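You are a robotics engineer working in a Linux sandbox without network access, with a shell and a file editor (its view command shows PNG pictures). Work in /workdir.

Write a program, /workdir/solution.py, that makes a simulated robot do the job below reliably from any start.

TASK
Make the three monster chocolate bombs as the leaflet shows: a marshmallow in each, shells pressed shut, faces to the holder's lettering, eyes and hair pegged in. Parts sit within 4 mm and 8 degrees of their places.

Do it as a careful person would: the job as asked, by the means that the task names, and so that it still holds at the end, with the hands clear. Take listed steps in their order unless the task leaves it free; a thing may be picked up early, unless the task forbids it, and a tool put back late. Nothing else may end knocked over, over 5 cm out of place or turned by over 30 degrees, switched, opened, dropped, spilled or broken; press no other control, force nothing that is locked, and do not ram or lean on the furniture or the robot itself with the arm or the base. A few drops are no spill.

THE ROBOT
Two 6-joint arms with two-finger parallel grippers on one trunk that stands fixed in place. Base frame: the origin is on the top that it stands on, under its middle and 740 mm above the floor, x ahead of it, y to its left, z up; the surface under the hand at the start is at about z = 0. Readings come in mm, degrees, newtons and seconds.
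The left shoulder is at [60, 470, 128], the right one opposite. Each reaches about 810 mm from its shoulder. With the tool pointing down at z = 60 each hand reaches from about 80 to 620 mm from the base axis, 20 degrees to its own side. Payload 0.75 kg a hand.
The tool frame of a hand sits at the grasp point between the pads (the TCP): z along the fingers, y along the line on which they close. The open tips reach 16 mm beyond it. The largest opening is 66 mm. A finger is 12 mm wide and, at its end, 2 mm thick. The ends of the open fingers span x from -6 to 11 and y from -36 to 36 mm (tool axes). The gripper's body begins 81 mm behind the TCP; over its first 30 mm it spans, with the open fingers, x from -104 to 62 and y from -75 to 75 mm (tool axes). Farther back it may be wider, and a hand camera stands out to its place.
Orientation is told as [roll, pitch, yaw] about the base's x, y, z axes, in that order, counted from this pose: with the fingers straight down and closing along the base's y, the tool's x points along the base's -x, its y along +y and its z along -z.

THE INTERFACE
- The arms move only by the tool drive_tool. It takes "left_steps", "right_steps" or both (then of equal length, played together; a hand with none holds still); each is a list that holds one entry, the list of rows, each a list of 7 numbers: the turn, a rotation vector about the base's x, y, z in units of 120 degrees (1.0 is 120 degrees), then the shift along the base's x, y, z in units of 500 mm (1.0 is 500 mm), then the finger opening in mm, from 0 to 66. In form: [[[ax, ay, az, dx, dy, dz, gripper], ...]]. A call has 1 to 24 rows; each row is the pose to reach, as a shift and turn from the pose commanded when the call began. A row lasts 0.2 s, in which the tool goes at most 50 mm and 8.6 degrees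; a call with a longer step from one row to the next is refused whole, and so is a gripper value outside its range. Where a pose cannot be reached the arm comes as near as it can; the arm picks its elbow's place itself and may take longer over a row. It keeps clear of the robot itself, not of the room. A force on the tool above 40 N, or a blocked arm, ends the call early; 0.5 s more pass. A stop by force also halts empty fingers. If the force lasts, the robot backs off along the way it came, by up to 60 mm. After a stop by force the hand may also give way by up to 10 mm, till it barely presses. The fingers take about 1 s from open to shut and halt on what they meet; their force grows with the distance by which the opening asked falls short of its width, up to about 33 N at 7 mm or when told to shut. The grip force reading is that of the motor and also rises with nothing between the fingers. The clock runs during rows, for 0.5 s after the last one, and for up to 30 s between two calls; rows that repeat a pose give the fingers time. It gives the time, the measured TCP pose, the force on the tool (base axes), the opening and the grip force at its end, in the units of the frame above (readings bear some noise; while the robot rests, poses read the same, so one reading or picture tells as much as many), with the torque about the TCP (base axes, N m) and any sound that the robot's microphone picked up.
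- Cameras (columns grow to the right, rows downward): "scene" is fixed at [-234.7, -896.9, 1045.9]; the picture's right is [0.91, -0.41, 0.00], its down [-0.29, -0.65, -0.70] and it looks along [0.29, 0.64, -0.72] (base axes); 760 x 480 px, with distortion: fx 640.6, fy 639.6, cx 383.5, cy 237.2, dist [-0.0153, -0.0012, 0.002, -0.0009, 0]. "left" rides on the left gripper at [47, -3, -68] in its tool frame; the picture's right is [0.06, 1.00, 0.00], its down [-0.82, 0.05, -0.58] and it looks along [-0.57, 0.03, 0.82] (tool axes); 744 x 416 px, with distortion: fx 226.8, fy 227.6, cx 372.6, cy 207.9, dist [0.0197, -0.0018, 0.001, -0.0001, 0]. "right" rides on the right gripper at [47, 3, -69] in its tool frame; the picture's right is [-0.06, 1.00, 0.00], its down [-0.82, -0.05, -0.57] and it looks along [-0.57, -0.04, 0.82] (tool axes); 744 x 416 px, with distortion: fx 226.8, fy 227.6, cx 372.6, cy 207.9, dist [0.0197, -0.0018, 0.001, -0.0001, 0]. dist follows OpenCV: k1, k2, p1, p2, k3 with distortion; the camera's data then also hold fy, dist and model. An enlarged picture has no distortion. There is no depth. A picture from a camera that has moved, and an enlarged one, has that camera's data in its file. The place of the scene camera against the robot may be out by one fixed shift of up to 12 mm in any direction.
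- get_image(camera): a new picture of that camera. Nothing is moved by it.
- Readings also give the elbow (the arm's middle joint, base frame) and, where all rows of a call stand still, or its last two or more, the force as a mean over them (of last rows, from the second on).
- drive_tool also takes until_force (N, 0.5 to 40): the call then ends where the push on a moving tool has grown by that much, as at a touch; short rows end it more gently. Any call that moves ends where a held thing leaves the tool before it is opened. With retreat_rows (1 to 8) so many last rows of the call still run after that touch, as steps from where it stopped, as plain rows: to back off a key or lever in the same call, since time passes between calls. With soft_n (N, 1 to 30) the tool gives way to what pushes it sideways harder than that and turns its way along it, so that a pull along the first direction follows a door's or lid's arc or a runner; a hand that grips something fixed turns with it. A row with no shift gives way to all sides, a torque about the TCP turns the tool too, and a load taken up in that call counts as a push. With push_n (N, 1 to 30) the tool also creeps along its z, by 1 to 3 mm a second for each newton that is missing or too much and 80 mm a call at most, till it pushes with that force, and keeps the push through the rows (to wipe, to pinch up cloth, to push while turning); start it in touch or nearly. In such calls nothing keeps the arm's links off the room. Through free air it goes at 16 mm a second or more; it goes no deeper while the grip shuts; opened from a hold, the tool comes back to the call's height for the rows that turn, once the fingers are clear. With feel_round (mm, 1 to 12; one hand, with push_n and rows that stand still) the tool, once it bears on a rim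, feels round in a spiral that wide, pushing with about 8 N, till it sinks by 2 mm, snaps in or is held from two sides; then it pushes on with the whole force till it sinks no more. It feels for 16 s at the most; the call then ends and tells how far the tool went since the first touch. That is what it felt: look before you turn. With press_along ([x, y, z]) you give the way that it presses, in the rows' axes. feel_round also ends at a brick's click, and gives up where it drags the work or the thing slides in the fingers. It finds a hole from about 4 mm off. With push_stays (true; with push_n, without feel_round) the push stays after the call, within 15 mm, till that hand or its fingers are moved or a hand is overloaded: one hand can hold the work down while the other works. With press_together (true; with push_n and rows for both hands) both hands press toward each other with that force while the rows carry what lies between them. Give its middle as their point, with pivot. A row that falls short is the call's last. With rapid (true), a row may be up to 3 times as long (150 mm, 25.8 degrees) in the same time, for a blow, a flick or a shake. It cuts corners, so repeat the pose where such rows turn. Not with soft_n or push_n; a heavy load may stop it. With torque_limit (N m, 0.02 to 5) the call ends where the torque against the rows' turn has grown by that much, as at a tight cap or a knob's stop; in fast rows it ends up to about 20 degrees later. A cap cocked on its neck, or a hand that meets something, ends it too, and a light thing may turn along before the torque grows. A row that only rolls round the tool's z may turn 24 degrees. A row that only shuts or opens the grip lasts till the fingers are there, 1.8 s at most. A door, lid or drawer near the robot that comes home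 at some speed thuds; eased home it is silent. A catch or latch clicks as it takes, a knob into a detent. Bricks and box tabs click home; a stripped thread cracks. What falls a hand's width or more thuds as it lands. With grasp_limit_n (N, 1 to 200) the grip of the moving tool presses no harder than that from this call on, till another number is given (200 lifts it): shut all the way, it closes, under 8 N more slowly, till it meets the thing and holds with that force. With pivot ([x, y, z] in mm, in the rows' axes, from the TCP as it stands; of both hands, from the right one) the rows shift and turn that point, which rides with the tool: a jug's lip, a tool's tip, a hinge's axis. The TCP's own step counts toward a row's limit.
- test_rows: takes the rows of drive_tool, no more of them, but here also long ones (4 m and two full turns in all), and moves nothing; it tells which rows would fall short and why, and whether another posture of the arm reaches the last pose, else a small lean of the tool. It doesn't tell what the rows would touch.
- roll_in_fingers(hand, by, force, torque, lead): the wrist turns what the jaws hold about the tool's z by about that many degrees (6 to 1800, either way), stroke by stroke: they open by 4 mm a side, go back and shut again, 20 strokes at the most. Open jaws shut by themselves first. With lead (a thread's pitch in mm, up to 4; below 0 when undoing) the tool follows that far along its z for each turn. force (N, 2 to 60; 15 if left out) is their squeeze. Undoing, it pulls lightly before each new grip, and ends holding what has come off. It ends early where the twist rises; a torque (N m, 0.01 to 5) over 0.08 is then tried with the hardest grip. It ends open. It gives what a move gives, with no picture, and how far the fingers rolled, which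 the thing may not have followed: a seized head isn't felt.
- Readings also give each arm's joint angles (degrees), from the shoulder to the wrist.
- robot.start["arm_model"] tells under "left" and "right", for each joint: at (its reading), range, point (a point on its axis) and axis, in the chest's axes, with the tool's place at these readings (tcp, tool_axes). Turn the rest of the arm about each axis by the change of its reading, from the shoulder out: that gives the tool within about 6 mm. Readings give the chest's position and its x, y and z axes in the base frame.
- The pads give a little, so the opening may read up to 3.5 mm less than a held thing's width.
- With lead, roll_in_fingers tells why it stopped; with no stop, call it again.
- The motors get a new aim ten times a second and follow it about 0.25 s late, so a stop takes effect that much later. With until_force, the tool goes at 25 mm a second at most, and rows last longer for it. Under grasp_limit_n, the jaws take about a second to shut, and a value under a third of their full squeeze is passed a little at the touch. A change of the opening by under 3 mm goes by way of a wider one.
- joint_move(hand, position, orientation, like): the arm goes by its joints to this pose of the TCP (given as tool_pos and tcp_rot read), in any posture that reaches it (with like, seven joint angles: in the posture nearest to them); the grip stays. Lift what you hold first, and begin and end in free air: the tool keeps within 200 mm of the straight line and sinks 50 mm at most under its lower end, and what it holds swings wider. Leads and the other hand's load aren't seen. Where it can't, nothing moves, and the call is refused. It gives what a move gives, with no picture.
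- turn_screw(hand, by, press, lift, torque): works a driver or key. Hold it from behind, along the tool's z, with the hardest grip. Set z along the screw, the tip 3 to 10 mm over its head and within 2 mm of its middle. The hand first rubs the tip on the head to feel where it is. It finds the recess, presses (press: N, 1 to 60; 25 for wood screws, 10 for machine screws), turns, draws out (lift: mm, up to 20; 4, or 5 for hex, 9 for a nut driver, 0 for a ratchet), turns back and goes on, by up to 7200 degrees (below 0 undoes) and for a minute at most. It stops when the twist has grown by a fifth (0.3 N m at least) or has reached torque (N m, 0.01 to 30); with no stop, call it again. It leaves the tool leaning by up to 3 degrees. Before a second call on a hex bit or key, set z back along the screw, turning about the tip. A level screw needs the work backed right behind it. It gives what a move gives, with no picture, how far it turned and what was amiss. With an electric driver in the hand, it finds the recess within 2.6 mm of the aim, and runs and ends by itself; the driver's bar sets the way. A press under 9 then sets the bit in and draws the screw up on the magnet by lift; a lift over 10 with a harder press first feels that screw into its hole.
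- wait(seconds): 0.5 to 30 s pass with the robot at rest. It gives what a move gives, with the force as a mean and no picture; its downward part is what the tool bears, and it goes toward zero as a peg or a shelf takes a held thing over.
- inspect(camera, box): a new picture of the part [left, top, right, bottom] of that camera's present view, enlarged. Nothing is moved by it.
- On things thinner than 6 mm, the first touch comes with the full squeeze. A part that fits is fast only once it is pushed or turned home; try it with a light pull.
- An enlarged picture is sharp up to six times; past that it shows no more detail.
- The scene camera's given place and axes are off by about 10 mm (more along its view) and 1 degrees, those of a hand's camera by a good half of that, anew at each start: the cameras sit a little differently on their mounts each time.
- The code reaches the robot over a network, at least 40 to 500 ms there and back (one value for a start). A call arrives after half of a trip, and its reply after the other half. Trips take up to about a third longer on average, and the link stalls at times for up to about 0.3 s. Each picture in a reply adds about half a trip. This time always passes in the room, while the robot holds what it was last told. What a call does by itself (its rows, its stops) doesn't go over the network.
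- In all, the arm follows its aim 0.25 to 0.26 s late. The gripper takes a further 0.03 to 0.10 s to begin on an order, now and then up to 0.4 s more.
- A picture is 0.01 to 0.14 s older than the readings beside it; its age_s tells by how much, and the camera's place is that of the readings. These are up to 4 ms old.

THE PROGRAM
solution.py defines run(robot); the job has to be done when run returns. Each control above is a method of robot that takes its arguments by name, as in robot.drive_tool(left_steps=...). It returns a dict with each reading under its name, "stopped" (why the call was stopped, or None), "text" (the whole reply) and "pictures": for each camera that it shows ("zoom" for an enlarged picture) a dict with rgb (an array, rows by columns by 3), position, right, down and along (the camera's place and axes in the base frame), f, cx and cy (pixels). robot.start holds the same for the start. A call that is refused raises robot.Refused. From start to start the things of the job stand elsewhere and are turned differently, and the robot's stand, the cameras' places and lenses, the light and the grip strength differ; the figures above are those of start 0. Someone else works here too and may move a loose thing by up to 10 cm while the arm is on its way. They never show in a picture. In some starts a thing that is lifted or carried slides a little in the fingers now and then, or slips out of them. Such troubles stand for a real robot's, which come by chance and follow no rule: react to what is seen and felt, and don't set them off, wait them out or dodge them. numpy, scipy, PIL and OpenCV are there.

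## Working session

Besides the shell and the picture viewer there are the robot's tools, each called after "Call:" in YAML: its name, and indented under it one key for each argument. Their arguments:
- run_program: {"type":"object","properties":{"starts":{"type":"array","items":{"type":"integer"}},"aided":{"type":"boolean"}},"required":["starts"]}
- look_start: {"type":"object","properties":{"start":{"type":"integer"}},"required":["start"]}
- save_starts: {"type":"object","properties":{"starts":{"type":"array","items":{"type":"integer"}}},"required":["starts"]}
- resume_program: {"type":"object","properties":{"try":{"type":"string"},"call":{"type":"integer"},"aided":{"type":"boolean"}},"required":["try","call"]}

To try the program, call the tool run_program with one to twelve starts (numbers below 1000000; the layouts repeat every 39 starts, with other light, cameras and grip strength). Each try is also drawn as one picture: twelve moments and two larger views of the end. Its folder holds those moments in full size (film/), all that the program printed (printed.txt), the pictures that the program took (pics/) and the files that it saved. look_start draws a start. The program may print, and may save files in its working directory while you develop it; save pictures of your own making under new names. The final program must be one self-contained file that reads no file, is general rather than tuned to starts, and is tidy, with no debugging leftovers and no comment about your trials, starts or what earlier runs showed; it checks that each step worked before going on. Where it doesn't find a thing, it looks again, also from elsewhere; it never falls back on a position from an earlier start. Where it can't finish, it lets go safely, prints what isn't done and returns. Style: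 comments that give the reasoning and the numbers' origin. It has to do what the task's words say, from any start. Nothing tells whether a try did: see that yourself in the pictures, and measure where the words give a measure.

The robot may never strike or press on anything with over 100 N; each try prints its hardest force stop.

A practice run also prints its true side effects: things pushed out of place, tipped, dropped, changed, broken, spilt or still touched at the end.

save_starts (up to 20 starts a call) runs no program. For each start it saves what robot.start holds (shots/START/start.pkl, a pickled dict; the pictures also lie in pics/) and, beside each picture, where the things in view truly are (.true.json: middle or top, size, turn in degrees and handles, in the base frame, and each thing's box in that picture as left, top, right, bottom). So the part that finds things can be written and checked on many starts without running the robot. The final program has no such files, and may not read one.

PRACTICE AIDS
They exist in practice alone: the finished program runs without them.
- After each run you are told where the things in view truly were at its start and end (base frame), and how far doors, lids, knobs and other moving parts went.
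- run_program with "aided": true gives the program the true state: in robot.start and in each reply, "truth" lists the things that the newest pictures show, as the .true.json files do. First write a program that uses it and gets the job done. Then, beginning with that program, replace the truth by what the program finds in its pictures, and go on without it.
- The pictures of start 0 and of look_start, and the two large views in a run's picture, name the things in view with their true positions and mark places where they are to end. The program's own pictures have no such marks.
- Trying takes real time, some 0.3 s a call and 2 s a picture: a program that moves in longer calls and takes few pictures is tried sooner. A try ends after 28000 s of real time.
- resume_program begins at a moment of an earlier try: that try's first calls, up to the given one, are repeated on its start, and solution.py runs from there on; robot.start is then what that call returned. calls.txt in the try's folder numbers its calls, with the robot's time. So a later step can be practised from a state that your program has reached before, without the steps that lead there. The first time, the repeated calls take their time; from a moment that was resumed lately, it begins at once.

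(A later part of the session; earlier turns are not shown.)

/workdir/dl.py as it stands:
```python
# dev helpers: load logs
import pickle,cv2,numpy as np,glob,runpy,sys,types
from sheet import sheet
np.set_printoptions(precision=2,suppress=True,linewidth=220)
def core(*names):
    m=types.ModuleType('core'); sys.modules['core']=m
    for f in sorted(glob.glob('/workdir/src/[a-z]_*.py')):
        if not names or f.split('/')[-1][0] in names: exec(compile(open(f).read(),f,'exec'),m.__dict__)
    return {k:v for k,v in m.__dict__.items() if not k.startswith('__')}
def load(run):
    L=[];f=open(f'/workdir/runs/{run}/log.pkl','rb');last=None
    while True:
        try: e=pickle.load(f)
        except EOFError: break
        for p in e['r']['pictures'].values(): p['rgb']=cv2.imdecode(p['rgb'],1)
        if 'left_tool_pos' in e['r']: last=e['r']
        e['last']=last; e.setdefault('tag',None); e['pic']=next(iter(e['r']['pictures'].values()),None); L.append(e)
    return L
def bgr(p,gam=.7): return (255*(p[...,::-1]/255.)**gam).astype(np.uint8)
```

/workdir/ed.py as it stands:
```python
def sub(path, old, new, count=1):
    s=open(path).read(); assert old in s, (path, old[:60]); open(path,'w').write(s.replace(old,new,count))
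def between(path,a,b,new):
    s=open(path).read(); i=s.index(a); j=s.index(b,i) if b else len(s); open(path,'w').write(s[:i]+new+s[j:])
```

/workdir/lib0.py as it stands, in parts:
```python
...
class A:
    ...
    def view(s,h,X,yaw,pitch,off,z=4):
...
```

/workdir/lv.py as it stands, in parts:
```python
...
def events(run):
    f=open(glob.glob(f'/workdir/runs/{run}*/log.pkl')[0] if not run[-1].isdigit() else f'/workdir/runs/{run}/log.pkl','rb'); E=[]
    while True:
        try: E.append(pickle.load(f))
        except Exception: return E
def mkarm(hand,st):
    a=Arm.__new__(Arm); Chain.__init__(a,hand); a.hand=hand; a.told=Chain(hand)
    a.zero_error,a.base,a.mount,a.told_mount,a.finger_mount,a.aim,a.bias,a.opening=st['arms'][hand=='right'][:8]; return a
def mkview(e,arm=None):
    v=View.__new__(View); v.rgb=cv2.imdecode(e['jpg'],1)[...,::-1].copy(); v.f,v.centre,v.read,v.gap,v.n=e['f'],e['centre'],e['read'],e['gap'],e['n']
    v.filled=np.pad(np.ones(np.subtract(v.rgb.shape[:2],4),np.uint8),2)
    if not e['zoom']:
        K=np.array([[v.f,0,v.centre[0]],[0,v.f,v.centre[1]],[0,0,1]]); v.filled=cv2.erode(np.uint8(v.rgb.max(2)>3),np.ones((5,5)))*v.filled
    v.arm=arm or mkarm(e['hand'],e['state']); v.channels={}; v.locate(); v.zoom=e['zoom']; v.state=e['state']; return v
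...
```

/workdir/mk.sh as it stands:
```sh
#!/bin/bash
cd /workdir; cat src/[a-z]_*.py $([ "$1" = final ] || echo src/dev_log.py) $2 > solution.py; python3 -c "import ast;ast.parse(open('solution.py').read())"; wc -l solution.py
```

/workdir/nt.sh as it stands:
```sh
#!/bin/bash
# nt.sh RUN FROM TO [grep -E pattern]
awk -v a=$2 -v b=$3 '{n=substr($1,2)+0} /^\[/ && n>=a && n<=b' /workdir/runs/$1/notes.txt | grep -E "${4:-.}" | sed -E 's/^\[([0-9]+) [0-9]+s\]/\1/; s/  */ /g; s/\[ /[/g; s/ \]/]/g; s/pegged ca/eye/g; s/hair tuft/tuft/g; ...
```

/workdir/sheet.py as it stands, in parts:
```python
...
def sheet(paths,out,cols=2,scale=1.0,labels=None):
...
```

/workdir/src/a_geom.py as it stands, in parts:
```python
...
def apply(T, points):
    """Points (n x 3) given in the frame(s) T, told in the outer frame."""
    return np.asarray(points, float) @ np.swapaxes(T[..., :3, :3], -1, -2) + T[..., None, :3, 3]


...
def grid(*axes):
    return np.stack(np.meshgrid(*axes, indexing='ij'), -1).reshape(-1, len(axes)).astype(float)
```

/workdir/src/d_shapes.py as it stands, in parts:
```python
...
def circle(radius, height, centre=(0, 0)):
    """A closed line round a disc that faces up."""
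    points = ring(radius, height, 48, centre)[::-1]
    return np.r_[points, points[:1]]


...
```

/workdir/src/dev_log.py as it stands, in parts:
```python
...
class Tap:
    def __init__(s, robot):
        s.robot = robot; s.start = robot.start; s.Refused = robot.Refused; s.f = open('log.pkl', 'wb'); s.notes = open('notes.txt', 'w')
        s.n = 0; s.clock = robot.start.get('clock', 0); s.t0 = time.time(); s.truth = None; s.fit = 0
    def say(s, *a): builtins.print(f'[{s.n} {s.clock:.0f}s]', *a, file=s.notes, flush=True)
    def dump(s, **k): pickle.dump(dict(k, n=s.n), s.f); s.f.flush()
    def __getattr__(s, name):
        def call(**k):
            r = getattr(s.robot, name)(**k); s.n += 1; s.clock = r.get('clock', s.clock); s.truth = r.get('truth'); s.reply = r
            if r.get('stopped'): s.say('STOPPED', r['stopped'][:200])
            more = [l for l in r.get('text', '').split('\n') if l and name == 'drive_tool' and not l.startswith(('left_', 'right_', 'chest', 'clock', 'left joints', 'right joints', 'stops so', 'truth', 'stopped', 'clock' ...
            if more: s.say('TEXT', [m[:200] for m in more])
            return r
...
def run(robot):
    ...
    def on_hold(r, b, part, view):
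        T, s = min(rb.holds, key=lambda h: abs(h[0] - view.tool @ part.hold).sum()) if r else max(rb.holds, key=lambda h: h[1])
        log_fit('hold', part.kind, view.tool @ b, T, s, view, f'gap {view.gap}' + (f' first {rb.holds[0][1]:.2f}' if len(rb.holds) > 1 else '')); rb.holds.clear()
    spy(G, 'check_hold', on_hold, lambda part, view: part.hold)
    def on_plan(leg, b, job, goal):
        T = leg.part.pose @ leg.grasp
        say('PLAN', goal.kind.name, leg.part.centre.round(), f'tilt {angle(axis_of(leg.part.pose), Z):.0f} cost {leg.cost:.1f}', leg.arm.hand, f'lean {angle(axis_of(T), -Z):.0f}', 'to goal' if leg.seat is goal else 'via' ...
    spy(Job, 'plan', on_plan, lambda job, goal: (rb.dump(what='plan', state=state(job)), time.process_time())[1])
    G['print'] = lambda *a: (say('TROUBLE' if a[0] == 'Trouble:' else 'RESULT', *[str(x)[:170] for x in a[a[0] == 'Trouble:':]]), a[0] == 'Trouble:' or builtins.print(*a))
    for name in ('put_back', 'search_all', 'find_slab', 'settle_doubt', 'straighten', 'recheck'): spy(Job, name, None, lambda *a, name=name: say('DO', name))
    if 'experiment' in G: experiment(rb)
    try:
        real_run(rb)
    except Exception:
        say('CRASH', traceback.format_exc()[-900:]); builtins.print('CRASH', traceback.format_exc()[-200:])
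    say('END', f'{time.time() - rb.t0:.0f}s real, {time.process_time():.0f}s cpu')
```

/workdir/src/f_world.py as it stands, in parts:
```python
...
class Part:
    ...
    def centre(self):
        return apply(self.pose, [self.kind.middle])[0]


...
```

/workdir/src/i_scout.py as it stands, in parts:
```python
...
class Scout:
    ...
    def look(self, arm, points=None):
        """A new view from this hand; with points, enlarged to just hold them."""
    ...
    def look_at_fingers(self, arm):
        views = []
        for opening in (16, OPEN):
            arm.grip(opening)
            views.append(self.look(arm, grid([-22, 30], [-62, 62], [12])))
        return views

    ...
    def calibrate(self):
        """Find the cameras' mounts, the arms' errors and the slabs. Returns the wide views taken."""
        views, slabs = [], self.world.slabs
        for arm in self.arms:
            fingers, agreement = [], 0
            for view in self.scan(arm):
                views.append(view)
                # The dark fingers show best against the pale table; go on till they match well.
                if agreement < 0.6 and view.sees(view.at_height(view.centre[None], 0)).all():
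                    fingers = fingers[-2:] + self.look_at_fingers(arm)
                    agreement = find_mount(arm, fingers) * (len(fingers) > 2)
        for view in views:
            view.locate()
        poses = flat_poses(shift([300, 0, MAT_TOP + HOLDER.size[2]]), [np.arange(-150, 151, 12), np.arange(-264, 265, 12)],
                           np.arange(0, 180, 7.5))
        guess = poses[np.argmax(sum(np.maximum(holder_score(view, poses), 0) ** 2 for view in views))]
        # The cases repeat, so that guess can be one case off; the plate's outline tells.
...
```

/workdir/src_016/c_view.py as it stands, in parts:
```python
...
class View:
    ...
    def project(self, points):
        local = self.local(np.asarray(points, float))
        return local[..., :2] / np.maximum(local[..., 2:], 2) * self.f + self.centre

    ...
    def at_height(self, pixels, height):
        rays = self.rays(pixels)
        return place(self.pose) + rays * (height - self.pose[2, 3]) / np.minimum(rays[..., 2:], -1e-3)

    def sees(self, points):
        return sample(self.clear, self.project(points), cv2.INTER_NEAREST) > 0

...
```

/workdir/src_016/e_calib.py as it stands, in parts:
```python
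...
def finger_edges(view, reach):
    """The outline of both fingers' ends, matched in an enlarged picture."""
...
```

Call:
run_program:
  starts: [6]
  aided: true

```text
start 6: the program ran to its end; ended at 3118 s after 1665 calls; force stops 0; side effects: none; picture: runs/018_start6/film.png
truly, at the start (base frame, mm): case holder middle [290.0, 8.0, 26.0], turned -90.0 degrees; green bottom shell middle [194.0, 110.0, 24.0], turned -102.0 degrees; large marshmallow middle [375.0, -15.0, 22.0], turned 78.0 degrees; pegged candy eye middle [324.0, -338.0, 21.0], turned 131.0 degrees; pegged candy eye middle [416.0, -208.0, 21.0], turned -68.0 degrees; hair tuft middle [156.0, -257.0, 24.0], turned -120.0 degrees; orange bottom shell middle [343.0, 310.0, 24.0], turned 45.0 degrees; large marshmallow middle [445.0, -288.0, 22.0], turned 38.0 degrees; pegged candy eye middle [321.0, -238.0, 26.0], turned 0.0 degrees; pegged candy eye middle [379.0, -269.0, 21.0], turned 169.0 degrees; hair tuft middle [143.0, -69.0, 24.0], turned 123.0 degrees; purple bottom shell middle [148.0, 205.0, 24.0], turned 46.0 degrees; large marshmallow middle [196.0, -350.0, 22.0], turned -126.0 degrees; pegged candy eye middle [328.0, -151.0, 21.0], turned 59.0 degrees; pegged candy eye middle [108.0, -33.0, 9.0], turned -21.0 degrees; hair tuft middle [113.0, -228.0, 12.0], turned -170.0 degrees
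truly, at the end (base frame, mm): case holder middle [290.0, 8.0, 26.0], turned -90.0 degrees; green bottom shell middle [288.0, 93.0, 38.0], turned -108.0 degrees; large marshmallow middle [375.0, -15.0, 22.0], turned 78.0 degrees; pegged candy eye middle [324.0, -338.0, 21.0], turned 131.0 degrees; pegged candy eye middle [416.0, -208.0, 21.0], turned -68.0 degrees; hair tuft middle [156.0, -257.0, 24.0], turned -120.0 degrees; orange bottom shell middle [343.0, 310.0, 24.0], turned 45.0 degrees; large marshmallow middle [288.0, 93.0, 45.0], turned -4.0 degrees; pegged candy eye middle [321.0, -238.0, 26.0], turned 0.0 degrees; pegged candy eye middle [379.0, -269.0, 21.0], turned 169.0 degrees; hair tuft middle [169.0, -133.0, 20.0], turned 15.0 degrees; purple bottom shell middle [148.0, 205.0, 24.0], turned 46.0 degrees; large marshmallow middle [196.0, -350.0, 22.0], turned -126.0 degrees; pegged candy eye middle [328.0, -151.0, 21.0], turned 59.0 degrees; pegged candy eye middle [108.0, -33.0, 9.0], turned -21.0 degrees; hair tuft middle [113.0, -228.0, 12.0], turned -170.0 degrees
Not done: a orange bottom shell is not in place; a purple bottom shell is not in place; a marshmallow is not in place; a marshmallow is not in place; a green face shell is not in place; a orange face shell is not in place; a purple face shell is not in place; a eye is not in place; a eye is not in place; a eye is not in place; a eye is not in place; a eye is not in place; a eye is not in place; a hair tuft is not in place; a hair tuft is not in place; a hair tuft is not in place
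```

```bash
cd /workdir; W=210 ./nt.sh 018_start6 120 260 | grep -v truth | head -70
```

```text
121 id white [449 -288 21] 1 mm/0:0.97 mm/84:0.69 eye/93:0.37
121 -> mm [446.8 -289.3 22.1] tilt 0.1@145 yaw 0
123 id white [327 -339 21] 1 eye/75:0.90 eye/0:0.83 eye/120:0.78
125 id white [327 -339 21] 2 eye/0:0.86 eye/51:0.26 eye/120:0.25
125 -> eye [325.9 -339.6 21] tilt 0.2@95 yaw -2
127 id white [198 -351 21] 1 mm/0:0.96 mm/86:0.65 eye/119:0.37
127 -> mm [197.5 -351.1 21.6] tilt 0.1@170 yaw -2
129 id dark [159 -259 21] 1 tuft/0:0.71 tuft/89:0.51 tuft/56:0.49
129 -> tuft [157.3 -257.7 23.3] tilt 0.2@114 yaw 7
131 id dark [116 -231 9] 1 tuft/0:0.56 tuft/46:0.52 tuft/88:0.51
133 id dark [116 -231 9] 2 tuft/0:0.59 tuft/180:0.56 tuft/87:0.38
136 id dark [116 -231 9] 3 tuft/0:0.58 tuft/180:0.41 tuft/86:0.35
136 -> tuft [115.5 -229 12] tilt 0.2@21 yaw 2
138 id dark [145 -72 21] 1 tuft/0:0.68 tuft/89:0.58 tuft/63:0.51
140 id dark [145 -72 21] 2 tuft/0:0.71
140 -> tuft [144.9 -70.1 23.8] tilt 0.2@24 yaw -3
142 id white [108 -34 9] 1 eye/0:0.83 eye/125:0.59 eye/92:0.45
142 -> eye [110.1 -34.2 8.7] tilt 0.1@129 yaw 6
142 spots o[114 325]0.96 dark[348 516]0.77 dark[135 220]0.61 white[381 -16]0.86 white[331 -153]0.74
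142 PLAN gB [193 99 29] tilt 2 cost 0 left lean 2 to goal [292.6 91.3 26.3] tilt 0.0@0 yaw 180 0.2s
146 follow gB 0.29 BAD moved [9.7 -4.4 1.4 -2.2 -11.9 -0.5] [202.7 95.5 18.4] tilt 12.0@-179 yaw -1
146 TROUBLE the gB is no longer where it was
149 id g [193 99 25] 1 gB/3:0.85 gB/3:0.85 gB/46:0.63
149 -> gB [200.2 99.9 28.1] tilt 2.7@-55 yaw -87
149 PLAN gB [200 100 28] tilt 3 cost 0 left lean 3 to goal [292.6 91.3 26.3] tilt 0.0@0 yaw 180 0.2s
151 follow gB 0.93 ok moved [3.2 0.8 -1.3 -0.9 0.4 0] [203.1 101.1 15.3] tilt 2.4@-34 yaw -87
154 descend 3 miss [-0.4 0.1 0.8] rot 0.8 F [-1 -0 2]
155 grip 0.2
156 TROUBLE the gB was not between the fingers as it should be
159 id g [203 101 25] 1 gB/3:0.86 gB/2:0.85 gB/48:0.61
159 -> gB [202.2 102.8 29] tilt 2.5@-16 yaw -27
159 PLAN gB [202 103 29] tilt 3 cost 0 left lean 3 to goal [292.6 91.3 26.3] tilt 0.0@0 yaw 180 0.2s
161 follow gB 0.94 ok moved [1.1 2.3 -1.8 -0.6 -0.9 0] [202.8 105.2 15.7] tilt 1.5@-4 yaw -27
164 descend 3 miss [0.4 0.6 0.8] rot 0.4 F [1 0 2]
165 grip 0.1
166 TROUBLE the gB was not between the fingers as it should be
169 id g [203 105 26] 1 gB/2:0.85 gB/2:0.85 gB/48:0.58
169 -> gB [202.2 104.7 29.4] tilt 1.8@-2 yaw 9
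169 PLAN gB [202 105 29] tilt 2 cost 0 left lean 2 to goal [292.6 91.3 26.3] tilt 0.0@0 yaw 180 0.2s
171 follow gB 0.89 ok moved [-0.7 2.8 -2 0.1 -0.7 -0] [201.1 107.5 15.9] tilt 1.2@-8 yaw 9
174 descend 3 miss [0.2 0.3 -0.7] rot 0.3 F [1 -2 2]
175 grip 0.0
176 TROUBLE the gB was not between the fingers as it should be
179 id g [201 108 26] 1 gB/1:0.85 gB/1:0.85 gB/1:0.85
179 -> gB [200.3 106.2 29.7] tilt 1.3@17 yaw 55
179 PLAN gB [200 106 30] tilt 1 cost 0 left lean 1 to goal [292.6 91.3 26.3] tilt 0.0@0 yaw 180 0.1s
181 follow gB 0.95 ok moved [-2.2 2.3 -1.8 0.8 -1.3 -0] [197.8 108.5 16.4] tilt 0.4@-97 yaw 55
184 descend 3 miss [-0.4 0.2 -0.2] rot 0.4 F [0 -1 2]
185 grip 0.0
186 TROUBLE the gB was not between the fingers as it should be
189 id g [198 108 27] 1 gB/0:0.90 gB/0:0.90 gB/0:0.89
189 -> gB [197.5 107.3 29.8] tilt 0.3@41 yaw 4
189 PLAN gB [198 107 30] tilt 0 cost 0 left lean 0 to goal [292.6 91.3 26.3] tilt 0.0@0 yaw 180 0.2s
191 follow gB 0.94 ok moved [-3.2 -0.6 -2.2 0.8 -0.9 0] [194.3 106.7 16.1] tilt 0.9@-139 yaw 4
194 descend 3 miss [0.6 -0.2 0.5] rot 0.8 F [-1 -1 2]
195 grip 0.0
196 TROUBLE the gB was not between the fingers as it should be
199 id g [194 107 27] 1 gB/1:0.87 gB/1:0.86 gB/48:0.60
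199 -> gB [194.1 105.9 29.2] tilt 1.3@-159 yaw -153
199 PLAN gB [194 106 29] tilt 1 cost 0 left lean 1 to goal [292.6 91.3 26.3] tilt 0.0@0 yaw 180 0.2s
201 follow gB 0.97 ok moved [-2.7 -4 -2 1.1 0.5 0] [191.6 101.9 15.7] tilt 1.7@-114 yaw -153
204 descend 3 miss [-0.7 0.4 -0.1] rot 0.5 F [1 -1 2]
205 grip 0.2
206 TROUBLE the gB was not between the fingers as it should be
209 id g [191 102 26] 1 gB/2:0.85 gB/2:0.85 gB/50:0.56
209 -> gB [192 103.1 28.7] tilt 2.2@-130 yaw -121
209 PLAN gB [192 103 29] tilt 2 cost 0 left lean 2 to goal [292.6 91.3 26.3] tilt 0.0@0 yaw 180 0.2s
211 follow gB 0.97 ok moved [0.1 -4.4 -1.4 0.7 1.3 0.1] [192.4 99.1 15.8] tilt 2.4@-93 yaw -121
214 descend 3 miss [0.5 0.9 -0.2] rot 0.3 F [-0 -0 3]
215 grip 0.0
```

```bash
cd /workdir; W=330 ./nt.sh 018_start6 0 95 | grep -v truth | head -14; python3 - <<'E'
from lv import *
E=events('018_start6'); ns=[e['n'] for e in E if e['what']=='view' and e['zoom'] and e['n']<45]; print(ns)
ims=[]
for e in E:
    if e['what']=='view' and e['n'] in ns:
        last=[x for x in E if x['what']=='view' and x['n']>60][0]
        v=mkview(e,mkarm(e['hand'],last['state'])); im=bgr(v.rgb).copy()
        for ed in finger_edges(v,.7):
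            for p in v.project(apply(v.tool,ed.points)): cv2.circle(im,tuple((p*16).astype(int)),24,(0,255,0),-1,cv2.LINE_AA,4)
        ims.append(im)
sheet(ims,'v/s1.png',4,.52,ns)
E
```

```text
7 mount left 0.8 [1.7 2.78 0.5]
13 mount left 0.5 [4.28 -0.32 -5.75]
19 mount left 0.63 [10.18 3.17 -9.88]
36 mount right 0.81 [3.6 1.9 -8.26]
42 mount right 0.83 [3.54 1.82 -8.27]
83 calibrated [array([-0.82, 2.48, -3.12, 2.46, 1.56, -4.94]), array([-0.28, -0.12, -0.01, 0.37, -0.52, 0.25])] [292.6 6.3 24] tilt 0.0@0 yaw -90 [302.8 6 12] tilt 0.0@0 yaw -0 [275.4 -240.9 25] tilt 0.0@0 yaw -0 [558.4 5.5 135.9] tilt 61.0@180 yaw -0
83 spots g[490 353]0.76 g[193 116]0.35 p[244 278]0.91 p[154 205]0.39 o[114 325]0.96 o[357 308]0.72 dark[158 -259]0.93 dark[145 -72]0.89 dark[116 -230]0.89 dark[348 516]0.76 white[449 -288]0.98 white[198 -350]0.96 white[381 -16]0.86 white[383 -270]0.80 white[327 -339]0.79 white[420 -209]0.78 white[331 -153]0.74 white[108 -34]0.40
85 id g [193 116 21] 1 gB/2:0.91 gB/2:0.90 gB/43:0.67
85 -> gB [193 99.5 28.5] tilt 2.3@-92 yaw -1
87 id p [155 206 21] 1 pB/2:0.88 pB/2:0.88 pB/45:0.67
87 -> pB [146.8 193.5 33.1] tilt 2.5@-94 yaw -149
89 id p [244 279 21] 1 pB/33:0.66 pB/17:0.66 pB/16:0.64
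91 id p [244 279 21] 2 pF/2:0.63 pB/16:0.38 pB/27:0.34
91 -> pF [239.6 276.5 39.1] tilt 2.3@-102 yaw 109
[5, 7, 11, 13, 17, 19, 34, 36, 40, 42]
```

View /workdir/v/s1.png

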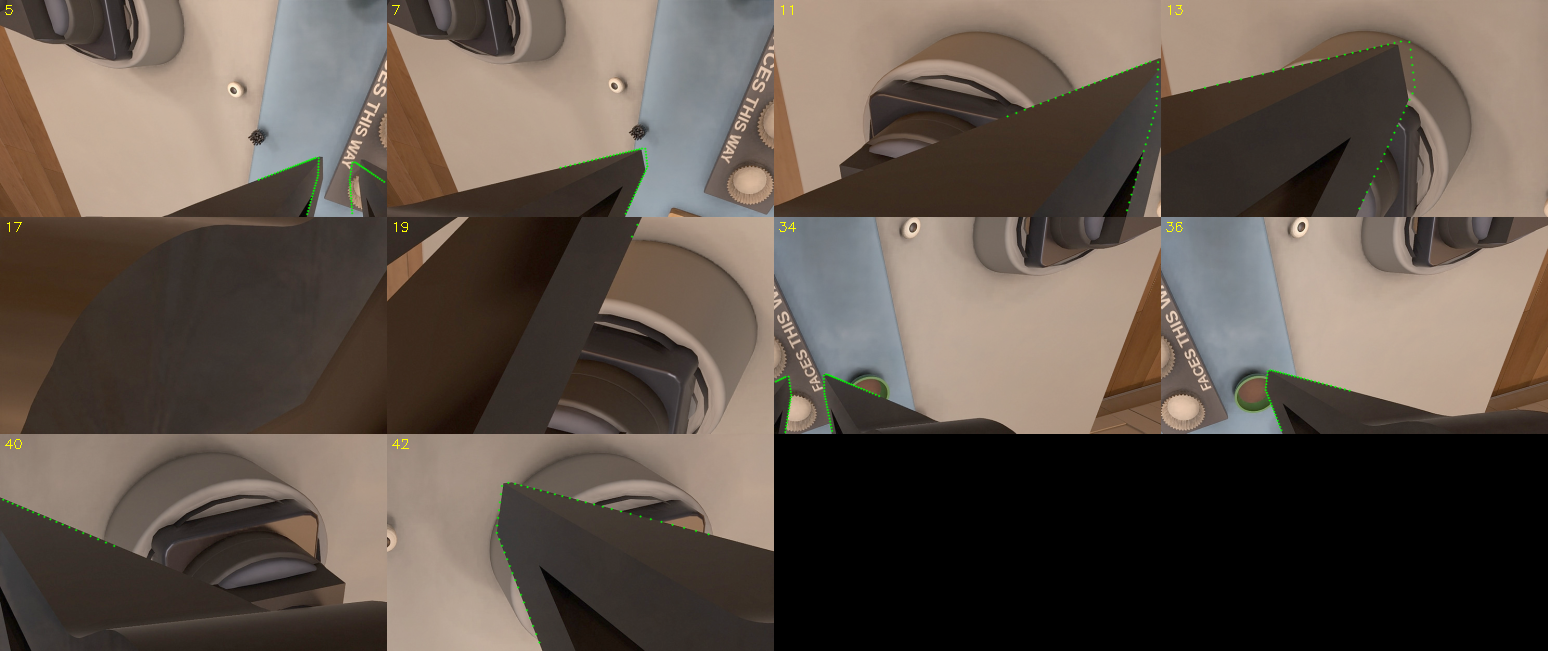

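```bash
cd /workdir; python3 - <<'E'
from ed import *
S='src/i_scout.py'
sub(S,"self.look(arm, grid([-22, 30], [-62, 62], [12]))","self.look(arm, apply(arm.pose, grid([-22, 30], [-62, 62], [12])))")
sub(S,'''                # The dark fingers show best against the pale table; go on till they match well.
                if agreement < 0.6 and view.sees(view.at_height(view.centre[None], 0)).all():''','''                # What lies behind the dark fingers may mislead, so they must match before two grounds.
                if agreement < 0.7:''')
D='src/dev_log.py'
sub(D,"r = getattr(s.robot, name)(**k); s.n += 1;","assert s.n < 1150 and s.troubles < 16, 'dev limit'\n            r = getattr(s.robot, name)(**k); s.n += 1;")
sub(D,"s.truth = None; s.fit = 0","s.truth = None; s.fit = 0; s.troubles = 0")
sub(D,"    def say(s, *a): builtins.print(f'","    def say(s, *a): s.troubles += a[0] == 'TROUBLE'; builtins.print(f'")
sub(D,"a[0] == 'Trouble:' or builtins.print(*a))","a[0] == 'Trouble:' or builtins.print(a[0][:90]))")
sub(D,"traceback.format_exc()[-200:])","traceback.format_exc()[-100:])")
E
grep -n "at_height" src/*.py | head; W=200 ./nt.sh 018_start6 260 1700 'TROUBLE|CRASH|STOPPED' | cut -d' ' -f2- | sort | uniq -c | sort -rn | head; ./mk.sh
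```

```text
src/c_view.py:87:    def at_height(self, pixels, height):
     20 TROUBLE the pB was not between the fingers as it should be
     17 TROUBLE the oB was not between the fingers as it should be
     17 TROUBLE the oB is no longer where it was
     16 TROUBLE the pB is no longer where it was
      7 TROUBLE the gB is no longer where it was
      6 TROUBLE the mm is no longer where it was
      4 TROUBLE the mm was not between the fingers as it should be
      3 TROUBLE the gF is no longer where it was
      2 TROUBLE the gB was not between the fingers as it should be
      1 TROUBLE the gF was not between the fingers as it should be
2079 solution.py
```

Call:
run_program:
  starts: [6,21,0,2]
  aided: true

```text
start 6: the program ran to its end; ended at 771 s after 448 calls; force stops 0; side effects: none; picture: runs/019_start6/film.png
truly, at the start (base frame, mm): case holder middle [290.0, 8.0, 26.0], turned -90.0 degrees; green bottom shell middle [194.0, 110.0, 24.0], turned -102.0 degrees; large marshmallow middle [375.0, -15.0, 22.0], turned 78.0 degrees; pegged candy eye middle [324.0, -338.0, 21.0], turned 131.0 degrees; pegged candy eye middle [416.0, -208.0, 21.0], turned -68.0 degrees; hair tuft middle [156.0, -257.0, 24.0], turned -120.0 degrees; orange bottom shell middle [343.0, 310.0, 24.0], turned 45.0 degrees; large marshmallow middle [445.0, -288.0, 22.0], turned 38.0 degrees; pegged candy eye middle [321.0, -238.0, 26.0], turned 0.0 degrees; pegged candy eye middle [379.0, -269.0, 21.0], turned 169.0 degrees; hair tuft middle [143.0, -69.0, 24.0], turned 123.0 degrees; purple bottom shell middle [148.0, 205.0, 24.0], turned 46.0 degrees; large marshmallow middle [196.0, -350.0, 22.0], turned -126.0 degrees; pegged candy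 eye middle [328.0, -151.0, 21.0], turned 59.0 degrees; pegged candy eye middle [108.0, -33.0, 9.0], turned -21.0 degrees; hair tuft middle [113.0, -228.0, 12.0], turned -170.0 degrees
truly, at the end (base frame, mm): case holder middle [290.0, 8.0, 26.0], turned -90.0 degrees; green bottom shell middle [291.0, 93.0, 38.0], turned -101.0 degrees; large marshmallow middle [292.0, 92.0, 45.0], turned 84.0 degrees; pegged candy eye middle [324.0, -338.0, 21.0], turned 131.0 degrees; pegged candy eye middle [416.0, -208.0, 21.0], turned -68.0 degrees; hair tuft middle [156.0, -257.0, 24.0], turned -120.0 degrees; orange bottom shell middle [290.0, 8.0, 38.0], turned 49.0 degrees; large marshmallow middle [290.0, 8.0, 45.0], turned 34.0 degrees; pegged candy eye middle [321.0, -238.0, 26.0], turned 0.0 degrees; pegged candy eye middle [379.0, -269.0, 21.0], turned 169.0 degrees; hair tuft middle [143.0, -69.0, 24.0], turned 123.0 degrees; purple bottom shell middle [290.0, -77.0, 38.0], turned 60.0 degrees; large marshmallow middle [290.0, -76.0, 45.0], turned -129.0 degrees; pegged candy eye middle [328.0, -151.0, 21.0], turned 59.0 degrees; pegged candy eye middle [108.0, -33.0, 9.0], turned -21.0 degrees; hair tuft middle [113.0, -228.0, 12.0], turned -170.0 degrees
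CRASH nd s.troubles < 16, 'dev limit'
           ^^^^^^^^^^^^^^^^^^^^^^^^^^^^^^
AssertionError: dev limit

start 21: the program ran to its end; ended at 970 s after 532 calls; force stops 0; side effects: none; picture: runs/019_start21/film.png
truly, at the start (base frame, mm): case holder middle [290.0, 8.0, 26.0], turned -90.0 degrees; green bottom shell middle [314.0, 185.0, 24.0], turned 88.0 degrees; large marshmallow middle [156.0, -149.0, 22.0], turned 72.0 degrees; pegged candy eye middle [457.0, -44.0, 21.0], turned 4.0 degrees; pegged candy eye middle [187.0, -268.0, 21.0], turned -123.0 degrees; hair tuft middle [374.0, 82.0, 24.0], turned -89.0 degrees; orange bottom shell middle [177.0, 178.0, 24.0], turned 174.0 degrees; large marshmallow middle [390.0, 31.0, 22.0], turned -20.0 degrees; pegged candy eye middle [356.0, -196.0, 21.0], turned 107.0 degrees; pegged candy eye middle [439.0, -356.0, 21.0], turned -79.0 degrees; hair tuft middle [197.0, 10.0, 24.0], turned 108.0 degrees; purple bottom shell middle [145.0, -89.0, 24.0], turned 6.0 degrees; large marshmallow middle [354.0, -310.0, 22.0], turned -47.0 degrees; pegged candy eye middle [268.0, -379.0, 21.0], turned 152.0 degrees; pegged candy eye middle [260.0, -314.0, 21.0], turned 28.0 degrees; hair tuft middle [343.0, -348.0, 24.0], turned 159.0 degrees
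truly, at the end (base frame, mm): case holder middle [290.0, 8.0, 26.0], turned -90.0 degrees; green bottom shell middle [289.0, 94.0, 38.0], turned 90.0 degrees; pegged candy eye middle [286.0, 104.0, 78.0], turned 21.0 degrees; pegged candy eye middle [285.0, 18.0, 78.0], turned -165.0 degrees; hair tuft middle [303.0, -77.0, 81.0], turned 8.0 degrees; orange bottom shell middle [290.0, 9.0, 38.0], turned 172.0 degrees; large marshmallow middle [288.0, 92.0, 45.0], turned -21.0 degrees; pegged candy eye middle [285.0, 85.0, 78.0], turned 123.0 degrees; pegged candy eye middle [286.0, -86.0, 78.0], turned -46.0 degrees; hair tuft middle [303.0, 93.0, 81.0], turned 29.0 degrees; purple bottom shell middle [290.0, -77.0, 38.0], turned 6.0 degrees; pegged candy eye middle [285.0, -1.0, 78.0], turned -122.0 degrees; pegged candy eye middle [286.0, -67.0, 78.0], turned 42.0 degrees; hair tuft middle [303.0, 8.0, 81.0], turned -135.0 degrees; green face shell middle [289.0, 94.0, 60.0], turned -93.0 degrees; orange face shell middle [290.0, 9.0, 60.0], turned -91.0 degrees
All three bombs are made.

start 0: the program ran to its end; ended at 969 s after 566 calls; force stops 0; side effects: none; picture: runs/019_start0/film.png
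truly, at the start (base frame, mm): case holder middle [229.0, 24.0, 26.0], turned 56.0 degrees; green bottom shell middle [104.0, 269.0, 12.0], turned 124.0 degrees; large marshmallow middle [430.0, 8.0, 22.0], turned 68.0 degrees; pegged candy eye middle [438.0, -52.0, 21.0], turned -71.0 degrees; pegged candy eye middle [417.0, -323.0, 21.0], turned -25.0 degrees; hair tuft middle [436.0, -191.0, 24.0], turned 165.0 degrees; orange bottom shell middle [207.0, 236.0, 24.0], turned -179.0 degrees; pegged candy eye middle [284.0, -465.0, 6.0], turned 28.0 degrees; pegged candy eye middle [209.0, -354.0, 21.0], turned -117.0 degrees; hair tuft middle [277.0, -309.0, 24.0], turned 57.0 degrees; purple bottom shell middle [400.0, 395.0, 24.0], turned 53.0 degrees; large marshmallow middle [343.0, -330.0, 22.0], turned -158.0 degrees; pegged candy eye middle [320.0, -380.0, 21.0], turned 92.0 degrees; pegged candy eye middle [158.0, -148.0, 21.0], turned 177.0 degrees; hair tuft middle [350.0, -367.0, 24.0], turned -159.0 degrees; green face shell middle [420.0, 265.0, 29.0], turned 88.0 degrees
truly, at the end (base frame, mm): case holder middle [229.0, 24.0, 26.0], turned 57.0 degrees; green bottom shell middle [184.0, -46.0, 38.0], turned 122.0 degrees; large marshmallow middle [277.0, 92.0, 45.0], turned 72.0 degrees; pegged candy eye middle [285.0, 99.0, 78.0], turned -42.0 degrees; pegged candy eye middle [192.0, -40.0, 78.0], turned -74.0 degrees; hair tuft middle [172.0, -39.0, 81.0], turned 60.0 degrees; orange bottom shell middle [230.0, 25.0, 38.0], turned -179.0 degrees; pegged candy eye middle [275.0, 83.0, 78.0], turned 28.0 degrees; pegged candy eye middle [229.0, 15.0, 78.0], turned 149.0 degrees; hair tuft middle [269.0, 98.0, 84.0], turned -83.0 degrees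; purple bottom shell middle [277.0, 93.0, 38.0], turned 36.0 degrees; pegged candy eye middle [239.0, 30.0, 78.0], turned 16.0 degrees; pegged candy eye middle [182.0, -56.0, 78.0], turned 104.0 degrees; hair tuft middle [219.0, 32.0, 81.0], turned 83.0 degrees; green face shell middle [184.0, -46.0, 60.0], turned 59.0 degrees; orange face shell middle [230.0, 25.0, 60.0], turned 56.0 degrees
All three bombs are made.

start 2: the program ran to its end; ended at 1500 s after 836 calls; force stops 1, the hardest at 57 N; side effects: bomb board is still touched; picture: runs/019_start2/film.png
truly, at the start (base frame, mm): case holder middle [334.0, -12.0, 26.0], turned 78.0 degrees; green bottom shell middle [334.0, 176.0, 24.0], turned -169.0 degrees; large marshmallow middle [110.0, -88.0, 11.0], turned -87.0 degrees; pegged candy eye middle [372.0, -349.0, 21.0], turned 100.0 degrees; pegged candy eye middle [408.0, -475.0, 8.0], turned 131.0 degrees; hair tuft middle [448.0, -110.0, 24.0], turned -138.0 degrees; orange bottom shell middle [425.0, 213.0, 24.0], turned -26.0 degrees; large marshmallow middle [210.0, -63.0, 22.0], turned 45.0 degrees; pegged candy eye middle [439.0, -215.0, 21.0], turned 12.0 degrees; pegged candy eye middle [189.0, 30.0, 21.0], turned 62.0 degrees; hair tuft middle [199.0, -323.0, 24.0], turned 121.0 degrees; purple bottom shell middle [108.0, 272.0, 12.0], turned 95.0 degrees; large marshmallow middle [160.0, -310.0, 22.0], turned -57.0 degrees; pegged candy eye middle [211.0, -143.0, 21.0], turned -162.0 degrees; pegged candy eye middle [480.0, -297.0, 9.0], turned 17.0 degrees; hair tuft middle [362.0, -187.0, 19.0], turned -88.0 degrees
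truly, at the end (base frame, mm): case holder middle [334.0, -13.0, 26.0], turned 78.0 degrees; green bottom shell middle [317.0, -94.0, 38.0], turned 160.0 degrees; large marshmallow middle [352.0, 71.0, 45.0], turned -20.0 degrees; hair tuft middle [448.0, -111.0, 24.0], turned -137.0 degrees; orange bottom shell middle [335.0, -13.0, 38.0], turned -24.0 degrees; pegged candy eye middle [189.0, 29.0, 21.0], turned 62.0 degrees; hair tuft middle [199.0, -324.0, 24.0], turned 121.0 degrees; purple bottom shell middle [352.0, 72.0, 38.0], turned 97.0 degrees; pegged candy eye middle [211.0, -144.0, 21.0], turned -161.0 degrees; pegged candy eye middle [324.0, -86.0, 78.0], turned 46.0 degrees; green face shell middle [317.0, -94.0, 60.0], turned 71.0 degrees; orange face shell middle [335.0, -13.0, 60.0], turned 79.0 degrees; purple face shell middle [214.0, 409.0, 25.0], turned -75.0 degrees; bomb board middle [300.0, 7.0, 13.0], turned -90.0 degrees; bomb leaflet middle [581.0, 39.0, 133.0], turned -90.0 degrees
CRASH nd s.troubles < 16, 'dev limit'
           ^^^^^^^^^^^^^^^^^^^^^^^^^^^^^^
AssertionError: dev limit
```

```bash
cd /workdir; for r in 6 21 0 2; do echo "== $r"; W=110 ./nt.sh 019_start$r 0 1700 'TROUBLE|CRASH|STOPPED|END|mount|DO straigh' | sed 's/stopped in row/row/; s/the commanded pose.*//'| head -34; done
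```

```text
== 6
7 mount left 0.74 [1.43 3.49 1.17]
13 mount left 0.69 [1.21 3.56 1.44]
19 mount left 0.76 [0.94 3.64 2.11]
36 mount right 0.8 [3.32 1.08 -7.63]
42 mount right 0.79 [3.28 1.3 -7.66]
259 TROUBLE the oF was not between the fingers as it should be
272 TROUBLE the oF was not between the fingers as it should be
284 TROUBLE the oF was not between the fingers as it should be
296 TROUBLE the oF was not between the fingers as it should be
310 TROUBLE the oF was not between the fingers as it should be
324 TROUBLE the oF was not between the fingers as it should be
336 TROUBLE the oF was not between the fingers as it should be
349 TROUBLE the oF was not between the fingers as it should be
361 TROUBLE the oF was not between the fingers as it should be
372 TROUBLE the oF was not between the fingers as it should be
383 TROUBLE the oF was not between the fingers as it should be
397 TROUBLE the oF was not between the fingers as it should be
410 TROUBLE the pF was not between the fingers as it should be
422 TROUBLE the pF was not between the fingers as it should be
437 TROUBLE the pF was not between the fingers as it should be
448 TROUBLE the pF was not between the fingers as it should be
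448 CRASH elf.recover()
448 END 572s real, 42s cpu
== 21
7 mount left 0.85 [8.8 1.75 3.11]
13 mount left 0.63 [8.99 1.1 3.19]
19 mount left 0.82 [8.94 1.7 3.15]
36 mount right 0.77 [0.53 -3.68 -4.49]
42 mount right 0.71 [0.69 -3.82 -4.95]
523 DO straighten
526 DO straighten
528 DO straighten
532 END 838s real, 42s cpu
== 0
7 mount left 0.81 [0.01 -0.94 -0.48]
13 mount left 0.69 [0.16 -1.43 -0.47]
19 mount left 0.8 [0.15 -1.43 -0.58]
36 mount right 0.88 [3.3 -2.05 4.32]
42 mount right 0.87 [3.27 -2.09 4.3]
509 TROUBLE the tuft is no longer where it was
555 TROUBLE the tuft did not stay in its socket
558 DO straighten
560 DO straighten
562 DO straighten
566 END 841s real, 45s cpu
== 2
7 mount left 0.97 [5.95 2.94 -0.54]
13 mount left 0.86 [5.92 3.01 -0.52]
32 mount right 0.74 [-3.15 -1.04 -3.24]
38 mount right 0.77 [-3.11 -1.32 -3.26]
302 TROUBLE the pF was not between the fingers as it should be
315 TROUBLE the pF was not between the fingers as it should be
328 TROUBLE the pF was not between the fingers as it should be
345 TROUBLE the pF was not between the fingers as it should be
357 TROUBLE the pF was not between the fingers as it should be
400 STOPPED row 12 (right hand): the arm was blocked (hand on the other arm); 
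400 TROUBLE row 12 (right hand): the arm was blocked (hand on the other arm); 
514 TROUBLE there is no free way for the left hand
515 STOPPED row 4 (left hand): the force on the tool passed its limit at 57 N (the readings are fro
515 TROUBLE row 4 (left hand): the force on the tool passed its limit at 57 N (the readings are fro
582 TROUBLE the pF was not between the fingers as it should be
599 TROUBLE the pF was not between the fingers as it should be
671 TROUBLE the place for the eye is not as it was
746 TROUBLE the eye did not stay in its socket
789 TROUBLE the eye was not between the fingers as it should be
806 TROUBLE the eye was not between the fingers as it should be
821 TROUBLE the eye was not between the fingers as it should be
836 TROUBLE the eye was not between the fingers as it should be
836 CRASH elf.recover()
836 END 1113s real, 79s cpu
```

```bash
cd /workdir && ls && wc -l src/*.py && cat mk.sh nt.sh && ls tries 2>/dev/null | tail; ls -d */ | head -50
```

```text
bench13.pkl
body.py
dl.py
ed.py
exp
fake.py
fing.py
hold.py
hold2.py
hold3.py
kin.py
lib0.py
lib1.py
lv.py
mk.sh
nt.sh
pics
runs
sheet.py
shots
show.py
solution.py
src
src_016
st2.py
start0
stats.py
t1.py
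t10.py
t11.py
t12.py
t13.py
t14.py
t15.py
t16.py
t17.py
t18.py
t19.py
t2.py
t20.py
t21.py
t22.py
t23.py
t24.py
t25.py
t26.py
t27.py
t28.py
t29.py
t3.py
t30.py
t31.py
t32.py
t33.py
t4.py
t5.py
t6.py
t7.py
t8.py
t9.py
v
vis0.py
   112 src/a_geom.py
   259 src/b_arm.py
   235 src/c_view.py
   157 src/d_shapes.py
   103 src/dev_log.py
   148 src/e_calib.py
    66 src/f_world.py
   190 src/g_find.py
   203 src/h_plan.py
   203 src/i_scout.py
   403 src/j_job.py
  2079 total
#!/bin/bash
cd /workdir; cat src/[a-z]_*.py $([ "$1" = final ] || echo src/dev_log.py) $2 > solution.py; python3 -c "import ast;ast.parse(open('solution.py').read())"; wc -l solution.py
#!/bin/bash
# nt.sh RUN FROM TO [grep -E pattern]
awk -v a=$2 -v b=$3 '{n=substr($1,2)+0} /^\[/ && n>=a && n<=b' /workdir/runs/$1/notes.txt | grep -E "${4:-.}" | sed -E 's/^\[([0-9]+) [0-9]+s\]/\1/; s/  */ /g; s/\[ /[/g; s/ \]/]/g; s/pegged ca/eye/g; s/hair tuft/tuft/g; s/large mar|marshmallow/mm/g; s/ (bo(t(t(om?)?)?)?)( shell)?/B/g; s/ (fa(c(e( s(h(ell)?)?)?)?)?)/F/g; s/green/g/g; s/orange/o/g; s/purple/p/g; s/check_//; s/\.0([] ;])/\1/g; s/\.([] ])/\1/g' | cut -c1-${W:-200}
exp/
pics/
runs/
shots/
src/
src_016/
start0/
v/
```

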